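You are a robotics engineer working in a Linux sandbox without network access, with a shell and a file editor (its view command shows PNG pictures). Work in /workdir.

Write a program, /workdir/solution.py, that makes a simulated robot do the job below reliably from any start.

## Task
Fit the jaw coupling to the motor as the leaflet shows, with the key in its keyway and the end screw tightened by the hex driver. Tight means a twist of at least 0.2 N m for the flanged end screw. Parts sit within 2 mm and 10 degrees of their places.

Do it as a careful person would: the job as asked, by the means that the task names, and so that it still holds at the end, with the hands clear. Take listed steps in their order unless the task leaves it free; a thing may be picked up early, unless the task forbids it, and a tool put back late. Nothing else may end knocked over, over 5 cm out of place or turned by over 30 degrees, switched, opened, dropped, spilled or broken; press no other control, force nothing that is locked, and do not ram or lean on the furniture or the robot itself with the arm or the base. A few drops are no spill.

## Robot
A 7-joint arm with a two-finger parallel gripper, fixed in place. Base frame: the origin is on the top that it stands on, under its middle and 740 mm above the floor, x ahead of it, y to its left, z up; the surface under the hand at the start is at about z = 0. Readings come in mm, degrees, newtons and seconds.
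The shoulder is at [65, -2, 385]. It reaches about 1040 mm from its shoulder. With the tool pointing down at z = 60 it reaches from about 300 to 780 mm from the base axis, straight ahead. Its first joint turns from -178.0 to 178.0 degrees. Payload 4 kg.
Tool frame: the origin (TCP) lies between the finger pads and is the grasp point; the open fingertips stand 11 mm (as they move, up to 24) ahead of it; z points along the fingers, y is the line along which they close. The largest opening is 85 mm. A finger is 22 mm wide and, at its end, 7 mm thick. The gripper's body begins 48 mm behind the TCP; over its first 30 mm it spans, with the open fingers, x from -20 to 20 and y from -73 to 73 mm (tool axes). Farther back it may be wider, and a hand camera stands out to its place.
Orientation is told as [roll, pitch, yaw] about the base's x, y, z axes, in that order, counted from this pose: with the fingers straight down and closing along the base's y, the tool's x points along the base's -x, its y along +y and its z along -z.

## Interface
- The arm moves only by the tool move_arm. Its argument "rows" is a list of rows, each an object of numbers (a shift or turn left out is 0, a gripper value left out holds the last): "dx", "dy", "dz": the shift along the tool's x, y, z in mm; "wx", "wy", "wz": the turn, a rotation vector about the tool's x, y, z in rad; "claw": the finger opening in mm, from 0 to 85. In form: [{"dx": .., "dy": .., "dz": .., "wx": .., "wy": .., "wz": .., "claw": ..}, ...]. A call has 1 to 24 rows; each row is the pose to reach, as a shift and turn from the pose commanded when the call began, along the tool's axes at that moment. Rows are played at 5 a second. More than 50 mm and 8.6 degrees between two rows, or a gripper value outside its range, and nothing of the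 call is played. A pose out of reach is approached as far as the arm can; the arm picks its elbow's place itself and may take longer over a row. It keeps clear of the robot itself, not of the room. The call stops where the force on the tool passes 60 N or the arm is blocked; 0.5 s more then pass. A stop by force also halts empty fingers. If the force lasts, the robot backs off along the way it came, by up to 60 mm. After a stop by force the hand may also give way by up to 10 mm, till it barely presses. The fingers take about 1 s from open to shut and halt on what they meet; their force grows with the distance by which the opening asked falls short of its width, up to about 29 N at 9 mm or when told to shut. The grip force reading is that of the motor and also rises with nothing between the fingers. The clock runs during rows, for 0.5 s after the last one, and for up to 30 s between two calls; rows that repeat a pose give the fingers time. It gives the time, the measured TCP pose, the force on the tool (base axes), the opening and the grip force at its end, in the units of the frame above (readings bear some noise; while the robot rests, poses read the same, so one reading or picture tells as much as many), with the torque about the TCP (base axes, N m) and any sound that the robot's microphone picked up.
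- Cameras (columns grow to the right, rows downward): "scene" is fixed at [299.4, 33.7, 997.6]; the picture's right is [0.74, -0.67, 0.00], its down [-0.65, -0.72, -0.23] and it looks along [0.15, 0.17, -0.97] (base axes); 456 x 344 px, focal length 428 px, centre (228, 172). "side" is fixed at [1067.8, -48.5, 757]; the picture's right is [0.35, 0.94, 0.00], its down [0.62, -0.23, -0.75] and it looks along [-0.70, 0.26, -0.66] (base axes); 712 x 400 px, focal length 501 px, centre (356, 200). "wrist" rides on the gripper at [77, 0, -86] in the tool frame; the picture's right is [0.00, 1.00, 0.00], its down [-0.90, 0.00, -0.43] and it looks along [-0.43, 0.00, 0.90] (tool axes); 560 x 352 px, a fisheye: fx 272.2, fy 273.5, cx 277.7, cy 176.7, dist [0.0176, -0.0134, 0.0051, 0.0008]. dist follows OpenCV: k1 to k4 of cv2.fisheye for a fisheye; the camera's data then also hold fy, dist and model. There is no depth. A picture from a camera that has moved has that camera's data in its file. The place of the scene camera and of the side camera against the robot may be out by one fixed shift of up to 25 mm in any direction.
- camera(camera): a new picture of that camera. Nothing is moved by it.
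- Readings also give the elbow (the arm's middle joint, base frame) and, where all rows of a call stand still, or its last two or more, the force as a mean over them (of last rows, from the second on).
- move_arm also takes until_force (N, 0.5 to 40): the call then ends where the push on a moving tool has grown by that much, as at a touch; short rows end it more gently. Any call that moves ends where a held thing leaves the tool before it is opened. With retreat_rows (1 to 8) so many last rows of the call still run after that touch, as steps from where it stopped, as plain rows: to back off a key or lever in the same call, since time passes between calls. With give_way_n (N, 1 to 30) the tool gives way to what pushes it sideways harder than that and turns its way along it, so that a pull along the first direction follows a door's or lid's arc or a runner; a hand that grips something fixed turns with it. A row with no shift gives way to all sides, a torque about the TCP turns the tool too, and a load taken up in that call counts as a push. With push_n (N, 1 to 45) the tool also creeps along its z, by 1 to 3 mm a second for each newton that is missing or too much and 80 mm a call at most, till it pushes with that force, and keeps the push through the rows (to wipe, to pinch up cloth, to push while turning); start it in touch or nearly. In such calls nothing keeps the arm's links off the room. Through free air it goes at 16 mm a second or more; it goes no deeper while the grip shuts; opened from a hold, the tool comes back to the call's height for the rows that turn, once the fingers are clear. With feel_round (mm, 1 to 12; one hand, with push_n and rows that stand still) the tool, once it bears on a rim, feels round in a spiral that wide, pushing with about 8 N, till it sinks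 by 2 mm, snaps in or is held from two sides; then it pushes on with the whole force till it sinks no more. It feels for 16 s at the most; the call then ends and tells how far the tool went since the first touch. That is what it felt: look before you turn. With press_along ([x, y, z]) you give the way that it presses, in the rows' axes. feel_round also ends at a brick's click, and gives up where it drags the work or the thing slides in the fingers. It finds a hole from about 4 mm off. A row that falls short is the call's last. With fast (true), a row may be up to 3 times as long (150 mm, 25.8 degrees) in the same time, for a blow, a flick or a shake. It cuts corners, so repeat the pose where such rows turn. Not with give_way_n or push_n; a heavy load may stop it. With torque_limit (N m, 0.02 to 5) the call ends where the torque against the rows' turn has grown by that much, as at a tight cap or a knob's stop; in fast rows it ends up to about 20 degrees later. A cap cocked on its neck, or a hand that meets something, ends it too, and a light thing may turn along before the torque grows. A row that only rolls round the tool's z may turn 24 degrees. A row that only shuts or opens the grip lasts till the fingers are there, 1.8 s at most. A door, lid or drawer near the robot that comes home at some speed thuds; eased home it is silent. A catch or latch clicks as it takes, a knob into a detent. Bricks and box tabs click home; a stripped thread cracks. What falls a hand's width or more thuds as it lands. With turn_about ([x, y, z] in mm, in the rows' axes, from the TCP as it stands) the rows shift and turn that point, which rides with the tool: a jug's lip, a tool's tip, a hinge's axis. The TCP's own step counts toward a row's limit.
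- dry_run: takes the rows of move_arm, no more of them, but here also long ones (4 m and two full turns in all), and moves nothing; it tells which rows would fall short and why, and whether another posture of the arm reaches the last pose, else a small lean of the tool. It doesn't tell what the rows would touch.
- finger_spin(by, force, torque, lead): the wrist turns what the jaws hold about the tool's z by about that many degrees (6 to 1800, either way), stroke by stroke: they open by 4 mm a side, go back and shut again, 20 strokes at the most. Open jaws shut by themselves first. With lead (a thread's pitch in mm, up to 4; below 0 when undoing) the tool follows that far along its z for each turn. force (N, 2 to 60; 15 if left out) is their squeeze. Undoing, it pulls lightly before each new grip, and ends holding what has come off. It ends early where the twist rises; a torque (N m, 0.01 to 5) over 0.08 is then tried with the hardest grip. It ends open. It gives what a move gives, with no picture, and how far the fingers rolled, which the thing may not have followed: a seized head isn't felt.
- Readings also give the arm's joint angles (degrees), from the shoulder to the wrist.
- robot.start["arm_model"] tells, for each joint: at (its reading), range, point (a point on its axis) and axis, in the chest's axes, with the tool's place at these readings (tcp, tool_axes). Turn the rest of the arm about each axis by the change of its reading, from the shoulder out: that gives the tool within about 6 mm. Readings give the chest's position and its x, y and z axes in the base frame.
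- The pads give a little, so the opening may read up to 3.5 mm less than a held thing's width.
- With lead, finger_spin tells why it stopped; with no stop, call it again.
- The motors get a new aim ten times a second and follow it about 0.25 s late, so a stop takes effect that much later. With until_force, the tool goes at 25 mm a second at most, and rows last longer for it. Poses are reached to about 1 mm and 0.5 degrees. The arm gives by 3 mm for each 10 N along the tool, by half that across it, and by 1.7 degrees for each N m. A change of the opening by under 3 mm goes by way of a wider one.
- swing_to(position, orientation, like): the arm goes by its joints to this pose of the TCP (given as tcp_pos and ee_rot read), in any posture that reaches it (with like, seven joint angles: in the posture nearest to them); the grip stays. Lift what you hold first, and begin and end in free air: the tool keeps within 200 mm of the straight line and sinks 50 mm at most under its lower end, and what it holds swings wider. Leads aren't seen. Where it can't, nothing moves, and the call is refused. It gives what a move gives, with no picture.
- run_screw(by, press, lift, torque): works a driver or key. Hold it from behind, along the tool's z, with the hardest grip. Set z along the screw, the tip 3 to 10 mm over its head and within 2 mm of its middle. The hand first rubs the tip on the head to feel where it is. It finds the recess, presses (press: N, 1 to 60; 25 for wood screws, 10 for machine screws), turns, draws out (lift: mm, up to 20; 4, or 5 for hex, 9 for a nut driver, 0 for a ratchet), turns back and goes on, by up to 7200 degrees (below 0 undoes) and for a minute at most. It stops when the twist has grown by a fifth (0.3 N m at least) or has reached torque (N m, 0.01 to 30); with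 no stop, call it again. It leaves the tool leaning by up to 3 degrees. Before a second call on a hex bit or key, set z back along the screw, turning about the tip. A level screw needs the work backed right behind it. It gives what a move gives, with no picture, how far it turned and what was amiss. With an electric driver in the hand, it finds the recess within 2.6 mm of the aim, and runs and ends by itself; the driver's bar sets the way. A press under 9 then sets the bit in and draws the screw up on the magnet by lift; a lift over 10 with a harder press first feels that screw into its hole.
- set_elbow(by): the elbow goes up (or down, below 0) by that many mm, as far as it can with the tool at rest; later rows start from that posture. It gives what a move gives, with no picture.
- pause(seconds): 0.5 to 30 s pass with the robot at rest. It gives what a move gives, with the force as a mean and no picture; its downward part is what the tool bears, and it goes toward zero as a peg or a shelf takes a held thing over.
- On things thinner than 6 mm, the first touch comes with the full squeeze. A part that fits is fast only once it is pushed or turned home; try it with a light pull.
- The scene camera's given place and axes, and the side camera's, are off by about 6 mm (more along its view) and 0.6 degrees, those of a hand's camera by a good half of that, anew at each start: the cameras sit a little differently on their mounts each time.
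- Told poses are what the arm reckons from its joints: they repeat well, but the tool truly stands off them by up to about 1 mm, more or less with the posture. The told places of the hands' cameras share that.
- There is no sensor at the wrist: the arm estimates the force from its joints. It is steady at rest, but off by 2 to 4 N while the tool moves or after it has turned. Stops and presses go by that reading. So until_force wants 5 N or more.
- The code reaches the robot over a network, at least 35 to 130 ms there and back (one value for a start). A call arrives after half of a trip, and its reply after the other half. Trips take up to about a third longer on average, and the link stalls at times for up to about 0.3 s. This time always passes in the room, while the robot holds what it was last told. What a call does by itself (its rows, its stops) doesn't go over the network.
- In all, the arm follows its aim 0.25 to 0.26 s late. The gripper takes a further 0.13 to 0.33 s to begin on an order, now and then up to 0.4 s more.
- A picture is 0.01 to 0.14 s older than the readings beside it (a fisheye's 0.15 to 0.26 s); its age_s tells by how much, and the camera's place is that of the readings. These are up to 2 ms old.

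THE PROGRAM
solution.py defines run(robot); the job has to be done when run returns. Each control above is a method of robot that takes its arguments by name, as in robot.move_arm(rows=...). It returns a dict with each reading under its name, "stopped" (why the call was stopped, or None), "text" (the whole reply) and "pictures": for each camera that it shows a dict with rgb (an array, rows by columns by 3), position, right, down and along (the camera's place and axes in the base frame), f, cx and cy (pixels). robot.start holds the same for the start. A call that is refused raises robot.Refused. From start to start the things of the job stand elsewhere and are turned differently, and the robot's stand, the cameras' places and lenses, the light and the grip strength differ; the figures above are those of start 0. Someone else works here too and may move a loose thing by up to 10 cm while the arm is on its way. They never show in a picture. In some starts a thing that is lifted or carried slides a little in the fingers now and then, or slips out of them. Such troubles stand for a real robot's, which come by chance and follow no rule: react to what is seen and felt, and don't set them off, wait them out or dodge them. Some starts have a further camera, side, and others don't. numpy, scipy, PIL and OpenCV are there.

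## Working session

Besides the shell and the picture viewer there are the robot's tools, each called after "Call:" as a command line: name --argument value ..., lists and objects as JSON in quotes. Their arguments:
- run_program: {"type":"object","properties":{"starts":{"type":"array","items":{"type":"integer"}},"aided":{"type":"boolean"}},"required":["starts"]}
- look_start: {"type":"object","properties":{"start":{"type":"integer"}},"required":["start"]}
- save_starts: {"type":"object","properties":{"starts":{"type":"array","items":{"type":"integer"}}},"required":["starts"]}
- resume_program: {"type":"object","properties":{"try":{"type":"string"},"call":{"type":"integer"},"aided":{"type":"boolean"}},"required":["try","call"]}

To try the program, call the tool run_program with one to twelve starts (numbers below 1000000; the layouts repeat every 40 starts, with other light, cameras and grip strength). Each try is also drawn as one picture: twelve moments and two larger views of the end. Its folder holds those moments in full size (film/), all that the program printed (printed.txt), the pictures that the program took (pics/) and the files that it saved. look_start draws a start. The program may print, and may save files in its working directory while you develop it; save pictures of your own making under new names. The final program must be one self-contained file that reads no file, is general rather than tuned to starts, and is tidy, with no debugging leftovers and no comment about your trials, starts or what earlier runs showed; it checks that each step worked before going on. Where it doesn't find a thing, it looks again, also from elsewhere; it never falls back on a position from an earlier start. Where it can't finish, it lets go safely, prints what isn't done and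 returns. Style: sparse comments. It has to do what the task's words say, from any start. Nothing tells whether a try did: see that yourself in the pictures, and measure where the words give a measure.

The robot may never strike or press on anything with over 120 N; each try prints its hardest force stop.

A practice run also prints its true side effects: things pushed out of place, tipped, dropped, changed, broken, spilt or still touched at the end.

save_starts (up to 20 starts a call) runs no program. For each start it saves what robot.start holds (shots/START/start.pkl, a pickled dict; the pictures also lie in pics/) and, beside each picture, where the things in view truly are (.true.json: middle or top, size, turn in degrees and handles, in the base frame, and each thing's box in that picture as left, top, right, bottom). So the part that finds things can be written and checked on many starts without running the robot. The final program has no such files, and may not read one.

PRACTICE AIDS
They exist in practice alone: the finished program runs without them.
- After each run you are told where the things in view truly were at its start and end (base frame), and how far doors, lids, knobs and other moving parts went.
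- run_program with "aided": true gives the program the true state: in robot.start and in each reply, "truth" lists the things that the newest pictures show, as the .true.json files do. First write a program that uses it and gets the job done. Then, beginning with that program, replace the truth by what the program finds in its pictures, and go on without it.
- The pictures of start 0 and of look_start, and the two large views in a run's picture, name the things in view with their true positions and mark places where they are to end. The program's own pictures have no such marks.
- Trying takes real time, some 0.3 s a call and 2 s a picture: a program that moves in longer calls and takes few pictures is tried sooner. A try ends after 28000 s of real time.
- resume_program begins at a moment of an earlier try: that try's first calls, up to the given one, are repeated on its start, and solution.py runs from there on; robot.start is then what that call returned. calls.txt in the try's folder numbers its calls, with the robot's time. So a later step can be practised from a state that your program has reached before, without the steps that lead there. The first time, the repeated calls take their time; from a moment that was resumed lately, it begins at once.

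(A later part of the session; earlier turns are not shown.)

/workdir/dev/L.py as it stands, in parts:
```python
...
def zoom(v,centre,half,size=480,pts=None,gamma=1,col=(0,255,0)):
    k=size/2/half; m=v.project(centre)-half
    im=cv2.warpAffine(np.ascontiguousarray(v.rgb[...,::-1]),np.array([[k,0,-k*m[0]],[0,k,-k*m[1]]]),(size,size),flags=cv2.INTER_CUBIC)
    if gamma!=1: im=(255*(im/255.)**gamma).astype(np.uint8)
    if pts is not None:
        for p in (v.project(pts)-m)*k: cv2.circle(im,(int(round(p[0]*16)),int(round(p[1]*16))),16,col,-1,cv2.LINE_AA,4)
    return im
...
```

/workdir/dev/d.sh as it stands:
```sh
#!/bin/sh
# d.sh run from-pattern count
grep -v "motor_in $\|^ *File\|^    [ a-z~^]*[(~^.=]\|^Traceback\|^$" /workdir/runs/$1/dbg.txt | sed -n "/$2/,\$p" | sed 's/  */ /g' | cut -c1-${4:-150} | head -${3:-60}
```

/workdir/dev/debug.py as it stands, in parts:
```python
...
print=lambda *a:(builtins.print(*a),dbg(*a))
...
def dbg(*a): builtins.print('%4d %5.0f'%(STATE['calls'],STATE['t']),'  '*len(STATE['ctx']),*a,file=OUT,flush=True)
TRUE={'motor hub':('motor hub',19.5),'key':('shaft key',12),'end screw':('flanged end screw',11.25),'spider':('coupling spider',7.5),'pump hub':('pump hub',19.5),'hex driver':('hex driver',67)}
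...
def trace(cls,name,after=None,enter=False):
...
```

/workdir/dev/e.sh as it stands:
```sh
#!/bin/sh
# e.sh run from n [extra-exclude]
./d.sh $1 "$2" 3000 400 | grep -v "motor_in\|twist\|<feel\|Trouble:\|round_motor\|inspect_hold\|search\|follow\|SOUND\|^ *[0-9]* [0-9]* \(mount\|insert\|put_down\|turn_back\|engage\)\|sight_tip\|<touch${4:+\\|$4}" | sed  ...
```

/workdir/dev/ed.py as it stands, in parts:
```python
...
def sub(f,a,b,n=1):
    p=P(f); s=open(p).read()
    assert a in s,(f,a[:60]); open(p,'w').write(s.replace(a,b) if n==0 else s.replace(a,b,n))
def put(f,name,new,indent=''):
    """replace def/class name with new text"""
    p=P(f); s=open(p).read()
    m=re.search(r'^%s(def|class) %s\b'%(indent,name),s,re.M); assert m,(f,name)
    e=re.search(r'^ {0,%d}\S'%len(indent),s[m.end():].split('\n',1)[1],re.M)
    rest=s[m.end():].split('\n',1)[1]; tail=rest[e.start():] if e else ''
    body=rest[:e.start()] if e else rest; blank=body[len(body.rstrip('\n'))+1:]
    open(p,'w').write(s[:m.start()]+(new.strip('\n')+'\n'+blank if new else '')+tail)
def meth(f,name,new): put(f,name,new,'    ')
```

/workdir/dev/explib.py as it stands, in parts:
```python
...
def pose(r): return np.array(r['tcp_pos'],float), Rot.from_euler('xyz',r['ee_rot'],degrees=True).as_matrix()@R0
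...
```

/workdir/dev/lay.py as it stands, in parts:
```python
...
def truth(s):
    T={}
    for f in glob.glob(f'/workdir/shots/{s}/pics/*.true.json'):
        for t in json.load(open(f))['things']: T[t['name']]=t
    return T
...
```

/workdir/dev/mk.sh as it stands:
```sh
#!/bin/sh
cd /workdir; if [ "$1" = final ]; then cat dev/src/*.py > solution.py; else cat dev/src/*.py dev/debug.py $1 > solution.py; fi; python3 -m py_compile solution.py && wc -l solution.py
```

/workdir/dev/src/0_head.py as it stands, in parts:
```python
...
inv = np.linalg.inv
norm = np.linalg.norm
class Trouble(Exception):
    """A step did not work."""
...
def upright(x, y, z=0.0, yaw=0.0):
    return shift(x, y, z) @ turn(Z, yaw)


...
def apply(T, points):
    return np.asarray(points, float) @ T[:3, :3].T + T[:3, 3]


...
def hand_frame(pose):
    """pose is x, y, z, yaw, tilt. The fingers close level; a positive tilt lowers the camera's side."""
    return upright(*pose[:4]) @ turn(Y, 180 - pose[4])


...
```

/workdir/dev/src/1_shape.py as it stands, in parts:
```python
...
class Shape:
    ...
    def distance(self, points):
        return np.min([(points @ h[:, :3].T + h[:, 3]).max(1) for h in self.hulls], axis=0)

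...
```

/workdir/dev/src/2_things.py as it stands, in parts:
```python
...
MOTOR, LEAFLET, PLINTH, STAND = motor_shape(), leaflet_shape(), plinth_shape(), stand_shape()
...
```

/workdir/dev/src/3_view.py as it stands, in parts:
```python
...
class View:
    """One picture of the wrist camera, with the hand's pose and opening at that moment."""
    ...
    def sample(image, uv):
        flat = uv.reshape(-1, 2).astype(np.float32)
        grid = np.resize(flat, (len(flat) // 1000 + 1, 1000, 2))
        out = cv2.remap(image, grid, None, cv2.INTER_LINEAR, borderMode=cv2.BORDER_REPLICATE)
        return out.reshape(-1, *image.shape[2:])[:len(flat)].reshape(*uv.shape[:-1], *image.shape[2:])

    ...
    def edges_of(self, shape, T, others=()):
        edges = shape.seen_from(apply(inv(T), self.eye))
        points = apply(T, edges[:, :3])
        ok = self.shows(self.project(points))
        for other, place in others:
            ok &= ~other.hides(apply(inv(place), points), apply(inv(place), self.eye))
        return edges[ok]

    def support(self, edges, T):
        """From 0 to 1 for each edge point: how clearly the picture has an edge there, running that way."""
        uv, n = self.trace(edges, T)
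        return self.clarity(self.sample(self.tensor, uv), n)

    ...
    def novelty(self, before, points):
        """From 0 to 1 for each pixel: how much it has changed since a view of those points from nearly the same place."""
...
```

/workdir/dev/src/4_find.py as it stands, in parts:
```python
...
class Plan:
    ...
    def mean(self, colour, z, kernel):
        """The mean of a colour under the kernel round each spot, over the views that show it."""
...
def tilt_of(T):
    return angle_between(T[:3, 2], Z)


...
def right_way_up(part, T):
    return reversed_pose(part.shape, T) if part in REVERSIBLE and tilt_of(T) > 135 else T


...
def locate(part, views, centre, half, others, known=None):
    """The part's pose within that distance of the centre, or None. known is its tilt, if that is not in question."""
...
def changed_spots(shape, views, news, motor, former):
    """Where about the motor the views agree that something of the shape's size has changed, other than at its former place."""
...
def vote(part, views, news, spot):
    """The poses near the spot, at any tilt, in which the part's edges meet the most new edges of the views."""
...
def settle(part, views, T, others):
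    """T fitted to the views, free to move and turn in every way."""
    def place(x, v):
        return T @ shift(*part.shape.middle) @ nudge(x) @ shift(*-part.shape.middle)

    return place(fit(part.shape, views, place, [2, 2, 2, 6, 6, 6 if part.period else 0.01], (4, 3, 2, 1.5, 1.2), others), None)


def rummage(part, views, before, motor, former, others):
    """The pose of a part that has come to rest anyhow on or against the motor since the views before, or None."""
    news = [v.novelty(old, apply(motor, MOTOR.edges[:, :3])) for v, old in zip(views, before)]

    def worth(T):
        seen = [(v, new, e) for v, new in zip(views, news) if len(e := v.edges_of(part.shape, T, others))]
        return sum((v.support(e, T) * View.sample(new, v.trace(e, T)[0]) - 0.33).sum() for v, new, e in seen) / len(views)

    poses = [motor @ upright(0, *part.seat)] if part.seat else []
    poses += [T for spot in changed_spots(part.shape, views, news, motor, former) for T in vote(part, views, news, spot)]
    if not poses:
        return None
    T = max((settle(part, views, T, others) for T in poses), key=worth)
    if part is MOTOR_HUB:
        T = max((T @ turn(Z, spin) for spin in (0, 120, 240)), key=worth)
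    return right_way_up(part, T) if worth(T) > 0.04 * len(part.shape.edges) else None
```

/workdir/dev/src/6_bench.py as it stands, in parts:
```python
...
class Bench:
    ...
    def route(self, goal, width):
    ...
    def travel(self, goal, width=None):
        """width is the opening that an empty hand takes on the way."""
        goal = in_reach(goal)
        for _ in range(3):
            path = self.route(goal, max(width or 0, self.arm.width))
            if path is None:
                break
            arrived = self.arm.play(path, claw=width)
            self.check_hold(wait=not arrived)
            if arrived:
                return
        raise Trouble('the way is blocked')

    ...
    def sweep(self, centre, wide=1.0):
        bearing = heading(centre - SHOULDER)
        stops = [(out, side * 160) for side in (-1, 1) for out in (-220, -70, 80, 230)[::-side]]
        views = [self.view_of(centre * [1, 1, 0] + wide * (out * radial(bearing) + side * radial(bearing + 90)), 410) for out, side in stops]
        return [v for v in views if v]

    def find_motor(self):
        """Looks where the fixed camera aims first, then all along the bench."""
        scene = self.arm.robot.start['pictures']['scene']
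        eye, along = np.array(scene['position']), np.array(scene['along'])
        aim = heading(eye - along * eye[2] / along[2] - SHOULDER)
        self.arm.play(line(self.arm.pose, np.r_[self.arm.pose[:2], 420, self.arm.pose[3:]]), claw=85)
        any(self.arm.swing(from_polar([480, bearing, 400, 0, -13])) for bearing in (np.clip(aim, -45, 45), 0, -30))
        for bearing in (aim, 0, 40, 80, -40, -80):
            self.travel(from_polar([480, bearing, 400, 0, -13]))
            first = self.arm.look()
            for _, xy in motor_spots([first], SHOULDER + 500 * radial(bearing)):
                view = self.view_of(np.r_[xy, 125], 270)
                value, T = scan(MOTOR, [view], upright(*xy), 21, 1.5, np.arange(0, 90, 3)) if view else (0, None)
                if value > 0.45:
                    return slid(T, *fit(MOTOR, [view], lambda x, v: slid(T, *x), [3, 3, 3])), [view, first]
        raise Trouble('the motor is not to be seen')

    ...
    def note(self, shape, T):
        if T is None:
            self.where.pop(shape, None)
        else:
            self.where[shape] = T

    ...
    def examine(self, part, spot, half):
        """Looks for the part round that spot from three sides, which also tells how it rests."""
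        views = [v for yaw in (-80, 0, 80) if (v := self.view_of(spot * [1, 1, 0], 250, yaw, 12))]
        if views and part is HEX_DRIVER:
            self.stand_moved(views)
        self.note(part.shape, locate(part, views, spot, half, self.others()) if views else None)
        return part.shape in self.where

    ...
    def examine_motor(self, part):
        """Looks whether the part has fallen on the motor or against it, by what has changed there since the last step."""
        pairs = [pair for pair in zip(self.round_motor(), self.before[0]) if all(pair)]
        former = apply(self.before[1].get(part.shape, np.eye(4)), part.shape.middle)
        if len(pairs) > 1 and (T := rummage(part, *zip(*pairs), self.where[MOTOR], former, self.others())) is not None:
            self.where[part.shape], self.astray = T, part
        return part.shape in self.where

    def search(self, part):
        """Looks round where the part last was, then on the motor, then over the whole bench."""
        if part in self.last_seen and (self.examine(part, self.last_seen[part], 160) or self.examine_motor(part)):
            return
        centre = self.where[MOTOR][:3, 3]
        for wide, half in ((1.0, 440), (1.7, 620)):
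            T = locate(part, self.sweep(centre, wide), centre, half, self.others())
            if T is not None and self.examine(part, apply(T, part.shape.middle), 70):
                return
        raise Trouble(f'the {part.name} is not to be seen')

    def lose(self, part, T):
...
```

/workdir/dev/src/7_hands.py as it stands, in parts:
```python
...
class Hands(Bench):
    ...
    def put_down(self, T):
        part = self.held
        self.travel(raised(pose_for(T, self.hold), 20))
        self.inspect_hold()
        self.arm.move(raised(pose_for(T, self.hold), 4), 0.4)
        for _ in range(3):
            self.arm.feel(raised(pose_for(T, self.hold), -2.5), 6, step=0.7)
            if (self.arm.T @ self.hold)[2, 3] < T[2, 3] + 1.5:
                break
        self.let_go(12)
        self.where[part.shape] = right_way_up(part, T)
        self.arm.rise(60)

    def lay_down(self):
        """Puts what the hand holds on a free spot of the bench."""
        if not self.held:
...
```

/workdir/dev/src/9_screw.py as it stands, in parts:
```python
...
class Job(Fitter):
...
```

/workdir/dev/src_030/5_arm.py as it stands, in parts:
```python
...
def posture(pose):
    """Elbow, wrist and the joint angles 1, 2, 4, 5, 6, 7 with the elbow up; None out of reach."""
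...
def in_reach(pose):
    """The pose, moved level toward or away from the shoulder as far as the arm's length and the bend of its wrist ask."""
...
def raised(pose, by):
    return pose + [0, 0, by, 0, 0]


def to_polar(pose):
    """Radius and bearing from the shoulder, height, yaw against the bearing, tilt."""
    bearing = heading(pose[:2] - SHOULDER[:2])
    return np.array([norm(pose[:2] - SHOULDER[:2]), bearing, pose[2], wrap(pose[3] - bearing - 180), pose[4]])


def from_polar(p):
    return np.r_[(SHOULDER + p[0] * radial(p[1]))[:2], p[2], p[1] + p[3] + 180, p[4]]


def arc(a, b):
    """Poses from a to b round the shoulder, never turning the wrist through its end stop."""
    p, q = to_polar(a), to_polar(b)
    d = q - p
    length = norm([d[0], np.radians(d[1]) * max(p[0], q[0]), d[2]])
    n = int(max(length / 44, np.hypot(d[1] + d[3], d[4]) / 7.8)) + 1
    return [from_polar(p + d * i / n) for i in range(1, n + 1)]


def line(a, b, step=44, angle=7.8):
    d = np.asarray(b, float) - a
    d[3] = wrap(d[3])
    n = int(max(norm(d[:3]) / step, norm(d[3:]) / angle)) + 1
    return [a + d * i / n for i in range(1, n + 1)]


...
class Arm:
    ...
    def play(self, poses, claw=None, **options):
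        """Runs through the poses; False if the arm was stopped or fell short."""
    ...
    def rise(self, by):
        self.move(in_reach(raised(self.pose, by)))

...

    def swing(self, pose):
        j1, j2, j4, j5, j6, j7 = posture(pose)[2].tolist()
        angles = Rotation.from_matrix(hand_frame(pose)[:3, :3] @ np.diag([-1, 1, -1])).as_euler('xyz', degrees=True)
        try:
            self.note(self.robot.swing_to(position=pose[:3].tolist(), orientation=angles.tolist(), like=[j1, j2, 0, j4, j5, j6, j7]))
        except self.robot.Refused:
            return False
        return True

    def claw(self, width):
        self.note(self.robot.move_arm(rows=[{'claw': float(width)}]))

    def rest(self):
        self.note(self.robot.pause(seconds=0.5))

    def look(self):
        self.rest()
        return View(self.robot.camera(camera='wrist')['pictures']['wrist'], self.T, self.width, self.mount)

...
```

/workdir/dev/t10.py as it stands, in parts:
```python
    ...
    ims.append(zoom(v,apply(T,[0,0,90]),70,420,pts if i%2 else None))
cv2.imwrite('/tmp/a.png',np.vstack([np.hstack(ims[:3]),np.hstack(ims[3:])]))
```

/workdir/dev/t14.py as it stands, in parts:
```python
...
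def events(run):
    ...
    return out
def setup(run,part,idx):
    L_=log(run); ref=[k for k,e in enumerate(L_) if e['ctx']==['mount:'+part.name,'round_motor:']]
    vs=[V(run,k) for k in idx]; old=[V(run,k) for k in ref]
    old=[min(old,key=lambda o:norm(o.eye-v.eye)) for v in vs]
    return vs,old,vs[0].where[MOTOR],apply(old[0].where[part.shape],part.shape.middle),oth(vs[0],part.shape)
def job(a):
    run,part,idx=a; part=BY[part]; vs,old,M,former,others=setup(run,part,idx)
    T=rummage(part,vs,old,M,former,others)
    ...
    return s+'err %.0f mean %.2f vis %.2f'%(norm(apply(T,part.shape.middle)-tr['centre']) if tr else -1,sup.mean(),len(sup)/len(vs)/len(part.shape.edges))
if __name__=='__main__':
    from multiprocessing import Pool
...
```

```bash
cd /workdir/dev && ls ../runs | tail -2; sed 's/  */ /g' ../runs/034_start26/dbg.txt | cut -c1-170
```

```text
033_start26
034_start26
 4 10 start [480. 30. 400. 0. -13.] [29. 15. -1. 92. 0. 60. -0.] [30. 15. 92. 0. 60. 0.] elbow off [ 3. -7. -0.]
 6 14 1 [529. 40. 158. -79. 12.] [ 38. 47. 8. 84. -21. 54. -58.] [ 33. 47. 84. 14. 53. -64.] elbow off [-10. 15. 0.]
 8 20 1 [529. 40. 160. 79. 12.] [ 36. 49. -19. 84. 31. 57. 51.] [ 47. 47. 84. -14. 53. 64.] elbow off [ 47. -43. -8.]
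 10 25 1 [464. 40. 156. -50. 45.] [ 23. 65. -3. 63. -21. 91. -28.] [ 24. 65. 63. 24. 92. -27.] elbow off [ 6. -14. -0.]
 12 28 1 [465. 40. 59. -50. 45.] [ 23. 74. -3. 60. -21. 85. -25.] [ 24. 74. 60. 24. 85. -24.] elbow off [ 6. -14. 1.]
 14 30 1 [464. 40. 200. -50. 45.] [ 23. 60. -4. 64. -21. 94. -30.] [ 25. 60. 64. 24. 95. -28.] elbow off [ 7. -16. -0.]
 16 36 1 [503. 40. 200. 82. -44.] [-15. 66. -60. 90. 11. 50. 91.] [ 16. 49. 91. 47. 65. 137.] elbow off [ 62. -193. -99.]
 18 39 1 [501. 40. 60. 82. -44.] [-13. 80. -53. 88. 17. 42. 97.] [ 16. 65. 89. 53. 56. 150.] elbow off [ 36. -200. -100.]
 20 41 1 [502. 40. 200. 82. -44.] [-15. 66. -60. 90. 11. 51. 90.] [ 16. 49. 91. 47. 65. 137.] elbow off [ 62. -193. -102.]
 22 48 1 [504. 40. 200. -99. -55.] [ 48. 66. -34. 71. -115. -103. 26.] [ 65. 61. 72. -43. 87. -142.] elbow off [102. -49. -33.]
 24 50 1 [ 505. 40. 60. -101. -55.] [ 51. 81. -30. 64. -112. -97. 20.] [ 64. 77. 64. -43. 82. -149.] elbow off [ 90. -52. -27.]
 26 53 1 [ 504. 40. 201. -101. -55.] [ 48. 67. -34. 69. -115. -105. 26.] [ 64. 61. 70. -42. 88. -142.] elbow off [100. -48. -33.]
 28 58 1 [515. 40. 200. 16. 35.] [ 30. 77. -60. 39. -127. -118. 172.] [ 44. 67. 40. -7. 107. 12.] elbow off [ 78. -72. -60.]
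 30 61 1 [515. 40. 60. 16. 35.] [ 31. 88. -58. 38. -122. -107. 172.] [44. 79. 40. -7. 96. 10.] elbow off [ 70. -81. -60.]
 32 67 1 [ 509. 40. 200. -134. 0.] [ 17. 46. -39. 90. -148. -56. 20.] [ 40. 39. 91. 0. 50. -134.] elbow off [ 83. -88. -30.]
 34 72 1 [534. 40. 197. 8. 0.] [ 8. 62. -68. 83. -122. -74. 147.] [40. 42. 85. -0. 53. 8.] elbow off [ 149. -140. -109.]
 36 77 1 [ 542. 40. 239. -131. 12.] [ 8. 44. -45. 89. -152. -51. 30.] [ 35. 36. 90. 13. 48. -118.] elbow off [ 87. -104. -38.]
 38 84 1 [523. 40. 239. 45. 12.] [ 15. 80. -101. 73. -97. -115. 176.] [45. 44. 74. -8. 71. 38.] elbow off [ 196. -110. -225.]
 40 86 0 [521. 40. 238. 46. 12.] [ 15. 82. -104. 74. -95. -117. 175.] [45. 44. 75. -8. 71. 38.] elbow off [ 198. -107. -238.]
 42 102 start [480. 30. 400. 0. -13.] [29. 15. -1. 92. 0. 60. 0.] [30. 15. 92. 0. 60. 0.] elbow off [ 4. -6. -1.]
 44 105 1 [528. 40. 157. -79. 12.] [ 38. 48. 8. 84. -21. 55. -59.] [ 33. 47. 85. 14. 53. -63.] elbow off [-9. 16. -2.]
 46 111 1 [529. 40. 160. 79. 12.] [ 36. 49. -19. 84. 31. 57. 51.] [ 47. 47. 84. -14. 53. 64.] elbow off [ 47. -44. -9.]
 48 116 1 [464. 40. 157. -50. 45.] [ 23. 64. -3. 64. -21. 91. -28.] [ 24. 64. 64. 24. 91. -27.] elbow off [ 6. -14. -1.]
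 50 119 1 [466. 40. 60. -49. 45.] [ 23. 75. -3. 60. -21. 85. -25.] [ 25. 75. 60. 24. 86. -24.] elbow off [ 7. -14. 1.]
 52 121 1 [464. 40. 200. -50. 45.] [ 23. 60. -4. 64. -21. 94. -30.] [ 25. 60. 64. 24. 95. -28.] elbow off [ 8. -16. -1.]
 54 127 1 [502. 40. 200. 82. -44.] [-15. 66. -60. 90. 11. 51. 90.] [ 16. 48. 91. 47. 64. 137.] elbow off [ 63. -193. -101.]
 56 131 fix [502. 40. 200. 82. -44.] [ 9. 49. -12. 91. -39. 60. 131.] [ 16. 49. 91. 47. 65. 137.] elbow off [ 13. -43. -5.]
 58 134 1 [502. 40. 59. 82. -44.] [ 8. 66. -12. 89. -42. 50. 142.] [ 16. 65. 89. 54. 56. 149.] elbow off [ 13. -54. -5.]
 60 136 1 [501. 40. 201. 82. -44.] [ 9. 49. -12. 92. -40. 60. 131.] [ 16. 48. 92. 47. 65. 137.] elbow off [ 14. -44. -5.]
 62 144 1 [504. 40. 200. -99. -55.] [ 88. 69. 49. 73. -175. -75. 65.] [ 65. 61. 72. -43. 87. -142.] elbow off [-132. 61. -57.]
 64 147 fix [504. 40. 200. -99. -55.] [ 72. 61. 15. 72. -148. -81. 45.] [ 65. 61. 72. -43. 87. -142.] elbow off [-39. 18. -5.]
 66 149 1 [ 505. 40. 60. -101. -55.] [ 71. 77. 15. 65. -150. -76. 38.] [ 64. 77. 64. -43. 82. -149.] elbow off [-40. 17. -2.]
 68 152 1 [ 503. 40. 200. -101. -55.] [ 72. 62. 15. 71. -149. -83. 45.] [ 64. 61. 71. -42. 88. -142.] elbow off [-39. 19. -5.]
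 70 157 1 [516. 40. 201. 16. 35.] [ 32. 74. -48. 39. -137. -114. 176.] [ 44. 67. 40. -7. 107. 12.] elbow off [ 66. -62. -40.]
 72 159 fix [516. 40. 201. 16. 35.] [ 32. 74. -47. 39. -137. -114. 175.] [ 44. 67. 40. -7. 107. 12.] elbow off [ 66. -62. -39.]
 74 162 1 [516. 40. 60. 16. 35.] [ 33. 85. -46. 38. -132. -104. 175.] [44. 79. 40. -7. 96. 10.] elbow off [ 61. -69. -40.]
 76 164 fix [515. 40. 60. 16. 35.] [ 32. 85. -46. 39. -132. -103. 174.] [44. 79. 40. -7. 95. 10.] elbow off [ 61. -69. -42.]
 78 169 1 [ 510. 40. 200. -134. -0.] [ 24. 43. -27. 89. -157. -53. 27.] [ 40. 40. 90. -0. 51. -134.] elbow off [ 57. -62. -14.]
 80 175 1 [533. 40. 197. 8. 0.] [ 10. 58. -61. 84. -128. -69. 151.] [40. 42. 85. -0. 53. 8.] elbow off [ 133. -130. -84.]
 82 178 fix [533. 40. 197. 8. 0.] [ 27. 45. -22. 84. -161. -55. 174.] [40. 42. 85. -0. 53. 8.] elbow off [ 49. -54. -11.]
 84 183 1 [ 542. 40. 239. -131. 12.] [ 10. 43. -42. 89. -155. -50. 32.] [ 34. 36. 90. 13. 48. -117.] elbow off [ 78. -97. -31.]
 86 186 fix [ 542. 40. 239. -131. 12.] [ 18. 39. -27. 89. -169. -48. 44.] [ 35. 36. 90. 13. 48. -118.] elbow off [ 49. -65. -12.]
 88 192 1 [524. 40. 239. 45. 12.] [ 15. 81. -103. 72. -96. -116. 175.] [44. 44. 74. -8. 71. 37.] elbow off [ 195. -107. -231.]
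 90 194 fix [523. 40. 239. 45. 12.] [ 15. 81. -102. 72. -96. -116. 175.] [44. 44. 74. -8. 72. 37.] elbow off [ 195. -108. -231.]
 92 196 0 [523. 40. 239. 45. 12.] [ 16. 82. -104. 73. -95. -117. 175.] [45. 44. 74. -8. 71. 37.] elbow off [ 197. -106. -238.]
 94 198 fix [523. 40. 239. 45. 12.] [ 16. 82. -104. 73. -95. -117. 175.] [45. 44. 74. -8. 71. 37.] elbow off [ 196. -106. -237.]
```

```bash
cd /workdir/dev && cat ed.py && python3 - <<'E'
from ed import *
put('src/5_arm.py','arc','''def arc(a, b):
    """Poses from a to b round the shoulder. The wrist never passes its end stop, and turns far only with the hand nearly upright."""
    stops, poses = [to_polar(a), to_polar(b)], []
    if abs(stops[1][3] - stops[0][3]) > 30:
        stops[1:1] = [np.r_[p[:4], np.clip(p[4], -15, 15)] for p in stops]
    for p, q in zip(stops, stops[1:]):
        d = q - p
        length = norm([d[0], np.radians(d[1]) * max(p[0], q[0]), d[2]])
        n = int(np.ceil(max(length / 44, np.hypot(d[1] + d[3], d[4]) / 7.8)))
        poses += [from_polar(p + d * i / n) for i in range(1, n + 1)]
    return poses or [b]
''')
meth('src/5_arm.py','swing','''    def swing(self, pose):
        j1, j2, j4, j5, j6, j7 = posture(pose)[2].tolist()
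        angles = Rotation.from_matrix(hand_frame(pose)[:3, :3] @ np.diag([-1, 1, -1])).as_euler('xyz', degrees=True)
        try:
            self.note(self.robot.swing_to(position=pose[:3].tolist(), orientation=angles.tolist(), like=[j1, j2, 0, j4, j5, j6, j7]))
        except self.robot.Refused:
            return False
        return True

    def unwind(self, bearing):
        """Goes up into free air and takes the usual posture there, at about that bearing."""
        self.play([in_reach(np.r_[self.pose[:2], 420, self.pose[3:]])])
        any(self.swing(from_polar([480, b, 400, 0, -13])) for b in (np.clip(bearing, -45, 45), 0, -30))

    def wrist_flipped(self):
        usual = posture(self.pose)
        return usual is not None and usual[2][4] > 25 and self.joints[5] < 0
''')
sub('src/6_bench.py','''        self.arm.play(line(self.arm.pose, np.r_[self.arm.pose[:2], 420, self.arm.pose[3:]]), claw=85)
        any(self.arm.swing(from_polar([480, bearing, 400, 0, -13])) for bearing in (np.clip(aim, -45, 45), 0, -30))
''','''        self.arm.unwind(aim)
''')
sub('src/6_bench.py','''self.travel(from_polar([480, bearing, 400, 0, -13]))''','''self.travel(from_polar([480, bearing, 400, 0, -13]), 85)''')
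sub('src/6_bench.py','''        for _ in range(3):
            path = self.route(goal,''','''        for _ in range(3):
            if self.arm.wrist_flipped():
                self.arm.unwind(to_polar(self.arm.pose)[1])
            path = self.route(goal,''')
E
grep -n "can_follow" src/*.py
```

```text
import re
def P(f): return f if f.startswith('/') else '/workdir/dev/src/'+f+('' if f.endswith('.py') else '.py')
def sub(f,a,b,n=1):
    p=P(f); s=open(p).read()
    assert a in s,(f,a[:60]); open(p,'w').write(s.replace(a,b) if n==0 else s.replace(a,b,n))
def put(f,name,new,indent=''):
    """replace def/class name with new text"""
    p=P(f); s=open(p).read()
    m=re.search(r'^%s(def|class) %s\b'%(indent,name),s,re.M); assert m,(f,name)
    e=re.search(r'^ {0,%d}\S'%len(indent),s[m.end():].split('\n',1)[1],re.M)
    rest=s[m.end():].split('\n',1)[1]; tail=rest[e.start():] if e else ''
    body=rest[:e.start()] if e else rest; blank=body[len(body.rstrip('\n'))+1:]
    open(p,'w').write(s[:m.start()]+(new.strip('\n')+'\n'+blank if new else '')+tail)
def meth(f,name,new): put(f,name,new,'    ')
src/5_arm.py:129:    def can_follow(self, poses):
src/6_bench.py:76:        if path is None or not self.arm.can_follow(path):
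src/7_hands.py:130:        return path is not None and self.arm.can_follow(path + [pose])Traceback (most recent call last):
  File "<stdin>", line 2, in <module>
  File "/workdir/dev/ed.py", line 8, in put
    p=P(f); s=open(p).read()
              ~~~~^^^
FileNotFoundError: [Errno 2] No such file or directory: '/workdir/dev/src/src/5_arm.py'
```

```bash
cd /workdir/dev && python3 - <<'E'
from ed import *
put('5_arm','arc','''def arc(a, b):
    """Poses from a to b round the shoulder. The wrist never passes its end stop, and turns far only with the hand nearly upright."""
    stops, poses = [to_polar(a), to_polar(b)], []
    if abs(stops[1][3] - stops[0][3]) > 30:
        stops[1:1] = [np.r_[p[:4], np.clip(p[4], -15, 15)] for p in stops]
    for p, q in zip(stops, stops[1:]):
        d = q - p
        length = norm([d[0], np.radians(d[1]) * max(p[0], q[0]), d[2]])
        n = int(np.ceil(max(length / 44, np.hypot(d[1] + d[3], d[4]) / 7.8)))
        poses += [from_polar(p + d * i / n) for i in range(1, n + 1)]
    return poses or [b]
''')
sub('5_arm','''    def claw(self''','''    def unwind(self, bearing):
        """Goes up into free air and takes the usual posture there, at about that bearing."""
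        self.play([in_reach(np.r_[self.pose[:2], 420, self.pose[3:]])])
        any(self.swing(from_polar([480, b, 400, 0, -13])) for b in (np.clip(bearing, -45, 45), 0, -30))

    def wrist_flipped(self):
        usual = posture(self.pose)
        return usual is not None and usual[2][4] > 20 and self.joints[5] < 0

    def claw(self''')
sub('6_bench','''        self.arm.play(line(self.arm.pose, np.r_[self.arm.pose[:2], 420, self.arm.pose[3:]]), claw=85)
        any(self.arm.swing(from_polar([480, bearing, 400, 0, -13])) for bearing in (np.clip(aim, -45, 45), 0, -30))
''','''        self.arm.unwind(aim)
''')
sub('6_bench','''self.travel(from_polar([480, bearing, 400, 0, -13]))''','''self.travel(from_polar([480, bearing, 400, 0, -13]), 85)''')
sub('6_bench','''            if arrived:
                return
''','''            if self.arm.wrist_flipped():
                self.arm.unwind(to_polar(goal)[1])
            elif arrived:
                return
''')
sub('7_hands','''        self.where[part.shape] = right_way_up(part, T)
        self.arm.rise(60)
''','''        self.where[part.shape] = right_way_up(part, T)
        self.arm.rise(60)
        if abs(self.arm.pose[4]) > 30:
            self.travel(np.r_[raised(self.arm.pose, 90)[:4], 0])
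''')
E
cat >> debug.py <<'E'
trace(Arm,'unwind',None,True)
E
cat > /tmp/x_j.py <<'E'

def _run(robot):
    job=Job(robot); arm=job.arm
    arm.unwind(30)
    def show(tag):
        f=posture(arm.pose)
        dbg(tag,to_polar(arm.pose).round(),arm.joints.round(),f[2].round())
    for p in [(464,200,-50,45),(502,200,82,-44),(504,200,-99,-55),(515,200,16,35),(510,200,-134,0),(500,200,10,-55),(533,197,8,0),(500,200,25,-50),(542,239,-131,12),(450,200,150,55),(523,239,45,12),(450,200,-20,-55),(541,239,131,12)]:
        job.travel(from_polar([p[0],40,p[1],p[2],p[3]])); show('')
        if abs(p[3])>40: arm.play([raised(arm.pose,-130)]); show('  low'); arm.rise(60); job.travel(np.r_[raised(arm.pose, 90)[:4], 0]); show('  up')
E
./mk.sh /tmp/x_j.py
```

```text
1958 solution.py
```

Call:
run_program --starts '[26]' --aided true

```text
start 26: the program ran to its end; ended at 114 s after 40 calls; force stops 0; side effects: none; picture: runs/035_start26/film.png
truly, at the start (base frame, mm): motor hub middle [620.0, -88.0, 20.0], turned -103.0 degrees; shaft key middle [568.0, -87.0, 12.0], turned 84.0 degrees; coupling spider middle [834.0, -150.0, 8.0], turned -83.0 degrees; pump hub middle [712.0, -266.0, 20.0], turned 26.0 degrees; flanged end screw middle [372.0, -138.0, 11.0], turned -116.0 degrees
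truly, at the end (base frame, mm): motor hub middle [620.0, -88.0, 20.0], turned -103.0 degrees; shaft key middle [568.0, -87.0, 12.0], turned 84.0 degrees; coupling spider middle [834.0, -150.0, 8.0], turned -83.0 degrees; pump hub middle [712.0, -266.0, 20.0], turned 26.0 degrees; flanged end screw middle [372.0, -138.0, 11.0], turned -116.0 degrees
```

```bash
cd /workdir/dev && sed 's/  */ /g' ../runs/035_start26/dbg.txt | cut -c1-130
```

```text
 0 0 unwind 30
 3 13 [464. 40. 200. -50. 45.] [ 25. 60. 1. 63. -24. 96. -28.] [ 24. 60. 63. 24. 95. -28.]
 4 14 low [464. 40. 70. -50. 45.] [ 25. 73. 1. 61. -24. 86. -24.] [ 24. 73. 61. 24. 86. -24.]
 6 18 up [464. 40. 220. -50. 0.] [ 48. 33. 12. 99. -9. 49. -42.] [ 40. 33. 99. 0. 49. -50.]
 7 23 [502. 40. 200. 82. -44.] [-11. 61. -49. 90. -3. 51. 102.] [ 16. 49. 91. 47. 65. 137.]
 8 24 low [502. 40. 70. 82. -44.] [ -9. 75. -45. 88. 2. 41. 108.] [ 16. 64. 89. 53. 57. 149.]
 10 28 up [503. 40. 220. 82. -0.] [ 25. 40. -24. 89. 19. 55. 67.] [40. 37. 90. 0. 52. 82.]
 12 35 [504. 40. 199. -99. -55.] [ 87. 68. 48. 73. 6. 75. -115.] [ 65. 61. 72. -43. 87. -142.]
 13 36 low [505. 40. 70. -99. -55.] [ 85. 82. 44. 68. 1. 69. -122.] [ 65. 75. 67. -44. 80. -149.]
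 15 41 up [505. 40. 220. -99. 0.] [ 56. 39. 27. 91. -20. 55. -82.] [ 40. 37. 90. 0. 53. -99.]
 16 45 [515. 40. 199. 16. 35.] [ 44. 67. 1. 41. 6. 107. 12.] [ 44. 67. 41. -7. 107. 12.]
 18 52 [ 510. 40. 200. -134. -0.] [ 61. 43. 36. 91. -29. 55. -110.] [ 40. 40. 90. -0. 50. -134.]
 20 59 [512. 40. 200. 10. -55.] [ 14. 46. -22. 140. 9. -54. 20.] [ 30. 43. 141. -19. -58. 1.]
 21 60 low [512. 40. 69. 10. -55.] [ 16. 71. -16. 134. 14. -73. 26.] [ 30. 69. 135. -17. -77. 8.]
 23 64 up [511. 40. 220. 10. -0.] [37. 38. -4. 89. 2. 53. 8.] [40. 38. 89. 0. 53. 10.]
 24 65 [533. 40. 197. 8. 0.] [38. 42. -3. 85. 3. 53. 6.] [40. 42. 85. -0. 53. 8.]
 25 68 [501. 40. 200. 25. -50.] [ -8. 48. -40. 133. 19. -29. 34.] [ 21. 39. 134. -49. -46. -6.]
 26 69 low [500. 40. 69. 25. -50.] [ -2. 70. -29. 130. 23. -46. 43.] [ 21. 64. 130. -38. -61. 11.]
 28 73 up [501. 40. 221. 25. -0.] [ 29. 38. -18. 90. 14. 53. 13.] [40. 37. 91. 0. 52. 25.]
 29 78 [ 541. 40. 238. -131. 12.] [ 44. 36. 16. 90. -26. 51. -107.] [ 34. 36. 90. 13. 48. -118.]
 31 89 [453. 40. 199. 150. 55.] [ 51. 47. -25. 140. 118. 73. 6.] [ 69. 44. 141. 56. -57. 176.]
 32 90 low [452. 40. 69. 150. 55.] [ 53. 72. -18. 134. 130. 85. -9.] [ 69. 70. 135. 49. -70. 158.]
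 34 95 up [452. 40. 220. 150. 0.] [ 6. 46. -57. 100. 44. 60. 111.] [ 40. 32. 101. -0. 47. 150.]
 35 98 [522. 40. 238. 45. 12.] [ 31. 47. -26. 73. 26. 75. 25.] [45. 44. 74. -8. 71. 37.]
 36 103 [485. 42. 201. -22. -55.] [106. 66. 67. 142. 15. -42. -77.] [ 63. 44. 141. 41. -59. -3.]
 37 105 low [484. 42. 70. -22. -55.] [105. 90. 54. 136. -2. -50. -85.] [ 62. 69. 135. 35. -74. -17.]
 39 109 up [484. 42. 221. -22. -0.] [ 26. 38. -26. 94. 20. 52. -39.] [ 42. 35. 95. -0. 50. -22.]
 40 114 [541. 40. 239. 131. 12.] [ 15. 49. -56. 89. 56. 66. 86.] [ 46. 36. 90. -13. 48. 118.]
```

```bash
cd /workdir/dev && python3 - <<'E'
s=open('t14.py').read()
a=s.index('def setup'); b=s.index('def job')
s=s[:a]+'''def setup(run,part,idx):
    L_=log(run); ref=[k for k,e in enumerate(L_[:idx[0]]) if e['ctx'][-1:]==['round_motor:'] and e['ctx'][0]!='mount:'+part.name and not any('examine_motor' in c for c in e['ctx'])]
    if any(e['ctx']==['mount:'+part.name,'round_motor:'] for e in L_): ref=[k for k,e in enumerate(L_) if e['ctx']==['mount:'+part.name,'round_motor:']]
    vs=[V(run,k) for k in idx]; old=[V(run,k) for k in ref[-4:][::-1]]
    old=[min(old,key=lambda o:norm(o.eye-v.eye)//8) for v in vs]
    return vs,old,vs[0].where[MOTOR],apply(old[0].where.get(part.shape,np.eye(4)),part.shape.middle),oth(vs[0],part.shape)
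'''+s[b:]
s=s.replace('Pool(3)','Pool(2)')
open('t14.py','w').write(s)
E
timeout 550 python3 -u t14.py 032 3 | cut -c1-150
```

```text
20 #27 motor hub n4 d1.9 true (([-45., -24., 142.]), 90) nov [0.09 0.08 0.05 0.04] err 1 mean 0.70 vis 0.63
20 #60 key n4 d1.3 true (([-47., -52., 11.]), 90) nov [0.01 0.01 0.02 0.01] None
20 #81 key n4 d1.4 true (([-47., -52., 11.]), 90) nov [0.02 0.03 0.01 0.01] None
21 #32 motor hub n4 d1.5 true (([381., 181., 20.]), 0) nov [0.02 0.03 0.01 0.04] None
21 #64 key n4 d0.9 true (([-230., 190.,  3.]), 90) nov [0.01 0.01 0.  0. ] None
21 #100 end screw n4 d1.2 true (([ 19., 14., 155.]), 0) nov [0.01 0.02 0.02 0.01] err 1 mean 0.72 vis 0.97
22 #45 key n4 d1.5 true (([ 12.,  0., 156.]), 0) nov [0.02 0.03 0.02 0.01] err 1 mean 0.82 vis 0.65
22 #113 spider n4 d1.5 true (([ -0.,  0., 152.]), 0) nov [0.05 0.06 0.04 0.03] err 2 mean 0.94 vis 0.59
22 #137 pump hub n4 d1.6 true (([ -0.,  0., 165.]), 0) nov [0.07 0.06 0.07 0.11] err 2 mean 0.88 vis 0.58
24 #28 motor hub n4 d0.9 true (([-141., -96.,  28.]), 90) nov [0.03 0.04 0.01 0.03] None
24 #54 motor hub n4 d0.9 true (([-197., -147.,  27.]), 112) nov [0.04 0.06 0.07 0.04] None
24 #108 key n4 d1.9 true (([ 5., -1., 147.]), 87) nov [0.02 0.01 0.01 0.01] err 1 mean 0.63 vis 0.71
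25 #28 motor hub n4 d1.3 true (([ -1.,  0., 139.]), 0) nov [0.05 0.07 0.05 0.07] err 1 mean 0.63 vis 0.87
25 #43 key n4 d1.8 true (([ 4., -3., 155.]), 0) nov [0.02 0.02 0.02 0.04] err 2 mean 0.68 vis 0.65
25 #72 end screw n4 d0.7 true (([ -3., -5., 154.]), 18) nov [0.02 0.03 0.02 0.02] err 1 mean 0.73 vis 0.97
26 #50 key n3 d1.4 true (([ -0., -16., 147.]), 90) nov [0.04 0.02 0.01] err 1 mean 0.66 vis 0.70
```

```bash
cd /workdir/dev && cat > t15.py <<'E'
from t14 import *
run=sys.argv[1]; k=int(sys.argv[2]); part,idx=events(run)[k]
vs,old,M,former,others=setup(run,part,idx)
tr=[t for v in vs for n,t in v.truth.items() if n==TRUE[part.name][0]][0]; c=np.array(tr['centre'],float)
print(part.name,idx,apply(inv(M),c).round(),tr['tilt'],tr['yaw'])
news=[v.novelty(o,apply(M,MOTOR.edges[:,:3])) for v,o in zip(vs,old)]
ims=[zoom(v,c,45,260) for v in vs]
for v,n in zip(vs,news):
    rgb=v.rgb; v.rgb=np.dstack([(n*255).astype(np.uint8)]*3); ims.append(zoom(v,c,45,260)); v.rgb=rgb
cv2.imwrite('/tmp/a.png',np.vstack([np.hstack(ims[:len(vs)]),np.hstack(ims[len(vs):])]))
print([apply(inv(M),s).round() for s in changed_spots(part.shape,vs,news,M,former)])
E
python3 - <<'E'
from t14 import *
for r in ('032_start21','032_start25','032_start24'): print(r,[(p.name,i[-1]) for p,i in events(r)])
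E
python3 t15.py 032_start20 1; cp /tmp/a.png /tmp/b.png;  python3 t15.py 032_start21 3; python3 -c "
import cv2,numpy as np
cv2.imwrite('/tmp/a.png',np.vstack([cv2.imread('/tmp/b.png'),cv2.imread('/tmp/a.png')]))"
```

```text
032_start21 [('motor hub', 32), ('key', 64), ('end screw', 100), ('end screw', 114), ('end screw', 137), ('end screw', 160), ('end screw', 183), ('end screw', 206)]
032_start25 [('motor hub', 28), ('key', 43), ('end screw', 72), ('spider', 111), ('pump hub', 144), ('pump hub', 167), ('pump hub', 202)]
032_start24 [('motor hub', 28), ('motor hub', 54), ('key', 108), ('key', 119), ('key', 130), ('key', 141), ('key', 152)]
key [57, 58, 59, 60] [-47. -52.  11.] 90 -156.0
[array([39., 99., 39.])]
end screw [111, 112, 113, 114] [38. 51. 16.] 56 88.0
[]
```

View /tmp/a.png

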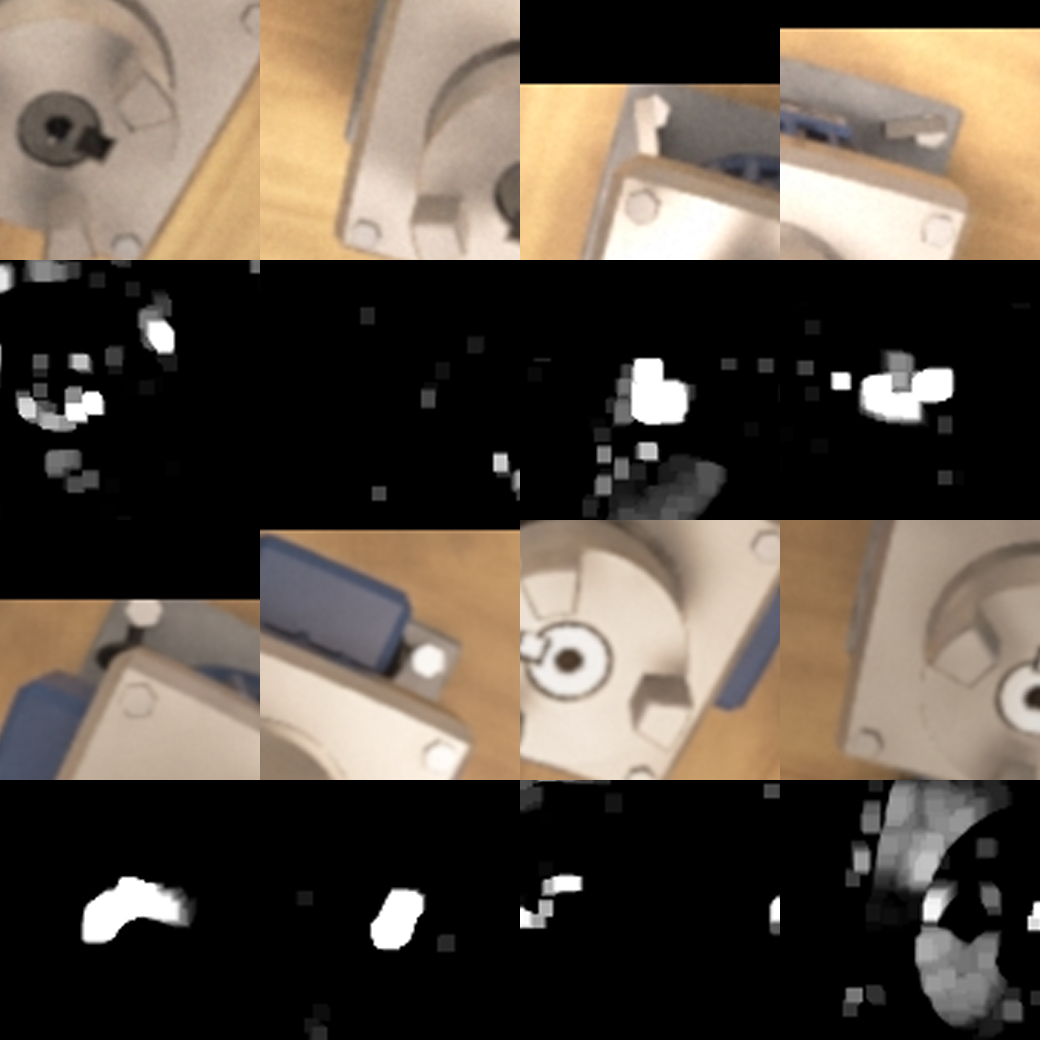

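```bash
cd /workdir/dev && ./e.sh 032_start25 "mount pump" 22; cat > t16.py <<'E'
from t14 import *
def one(a):
    run,k=a; part,idx=events(run)[k]
    vs,old,M,former,others=setup(run,part,idx)
    T=rummage(part,vs,old,M,former,others)
    if T is None: return run,k,None
    news=[v.novelty(o,apply(M,MOTOR.edges[:,:3])) for v,o in zip(vs,old)]
    tr=[t for v in vs for n,t in v.truth.items() if n==TRUE[part.name][0]]; tr=tr[0] if tr else None
    seen=[(v,new,e) for v,new in zip(vs,news) if len(e:=v.edges_of(part.shape,T,others))]
    sup=np.concatenate([v.support(e,T)*View.sample(new,v.trace(e,T)[0]) for v,new,e in seen])
    pts=apply(T,part.shape.points); d=np.min([s.distance(apply(inv(P),pts)) for s,P in others],0)
    return run[4:],k,part.name,'err %.0f mean %.2f vis %.2f deep %.2f'%(norm(apply(T,part.shape.middle)-tr['centre']) if tr else -1,sup.mean(),len(sup)/len(vs)/len(part.shape.edges),(d<-1.5).mean()),apply(inv(M)@T,part.shape.middle).round(),tilt_of(T).round()
if __name__=='__main__':
    from multiprocessing import Pool
    for r in Pool(2).imap(one,[(a.split(':')[0],int(a.split(':')[1])) for a in sys.argv[1:]]): print(*r)
E
timeout 500 python3 -u t16.py 032_start25:3 032_start25:4 032_start25:5 032_start25:6
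```

```text
661 set_aside pump hub 
678 <grip True polar[709. 20. 36. 20. -8.]w 54.8/70
710 <grip True polar[647. 38. 36. 13. 0.]w 53.1/70
717 DROP pump hub 30[1.2 0.94]
719 TROUBLE in mount dropped
732 <examine #140 False -
749 <examine_motor #144 True err[-31.2 369.3 119.5]yaw-53 tilt 175/180 true[(([345., 137., 20.]), 180)]
766 <offset_of(2.41,-0.00,0.28)[([425.0, -136.0, 20.0], -78.0, 180)]
766 <is_home False
766 set_aside pump hub 
767 <odd_grasp(np.float64(55.25503094932192), np.float64(62.25503094932192), np.float64(8.272647695200668))
783 <grip True polar[550. 22. 154. -11. 0.]w 54.5/62
785 lay_down
797 set_aside pump hub 
816 <grip True polar[494. 39. 23. 13. -45.]w 54.1/70
829 set_aside pump hub 
847 <grip True polar[490. 38. 34. 52. -55.]w 53.1/61
856 TROUBLE in put_down the arm does not get to its goal
859 lay_down
873 TROUBLE in insert the pump hub sits askew in the fingers
878 <grip False polar[458. 40. 156. 20. 0.]w 71.0/70
879 DRY would fall short: row 12, 13, 14, 15(row 12: joint 7 at its end(1 is at the shoulder); short by 1.0 mm and 4.0 degree
start25 3 spider err 1 mean 0.80 vis 0.66 deep 0.00 [ 39.  -1. 143.] 61.0
start25 4 pump hub err 389 mean 0.46 vis 0.49 deep 0.00 [  1.  -0. 140.] 175.0
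032_start25 5 None
start25 6 pump hub err 1 mean 0.86 vis 0.55 deep 0.19 [ -1.   1. 148.] 6.0
```

```bash
cd /workdir/dev && python3 - <<'E'
from ed import *
sub('4_find','''    poses = [motor @ upright(0, *part.seat)] if part.seat else []
    poses += [T for spot in changed_spots(part.shape, views, news, motor, former) for T in vote(part, views, news, spot)]
    if not poses:
        return None
    T = max((settle(part, views, T, others) for T in poses), key=worth)
''','''    def buried(T):
        core = apply(T, 0.7 * part.shape.points + 0.3 * part.shape.middle)
        return (np.min([shape.distance(apply(inv(place), core)) for shape, place in others], axis=0) < -1).mean() > 0.6

    votes = [T for spot in changed_spots(part.shape, views, news, motor, former) for T in vote(part, views, news, spot)]
    poses = [T for T in (settle(part, views, T, others) for T in votes) if not buried(T)]
    poses += [settle(part, views, motor @ upright(0, *part.seat), others)] if part.seat else []
    if not poses:
        return None
    T = max(poses, key=worth)
''')
meth('6_bench','search','''    def search(self, part):
        """Looks round where the part last was, then over the bench, on the motor, and farther out."""
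        def on_bench(wide, half):
            centre = self.where[MOTOR][:3, 3]
            T = locate(part, self.sweep(centre, wide), centre, half, self.others())
            return T is not None and self.examine(part, apply(T, part.shape.middle), 70)

        near = part in self.last_seen and self.examine(part, self.last_seen[part], 160)
        if not (near or on_bench(1.0, 440) or self.examine_motor(part) or on_bench(1.7, 620)):
            raise Trouble(f'the {part.name} is not to be seen')
''')
E
timeout 500 python3 -u t16.py 032_start25:4 032_start25:6 032_start25:1 032_start25:2; ./mk.sh
```

```text
032_start25 4 None
start25 6 pump hub err 1 mean 0.86 vis 0.55 deep 0.19 [ -1.   1. 148.] 6.0
start25 1 key err 2 mean 0.68 vis 0.65 deep 0.21 [  5.  -4. 154.] 7.0
start25 2 end screw err 1 mean 0.73 vis 0.97 deep 0.01 [ -2.  -5. 154.] 19.0
1953 solution.py
```

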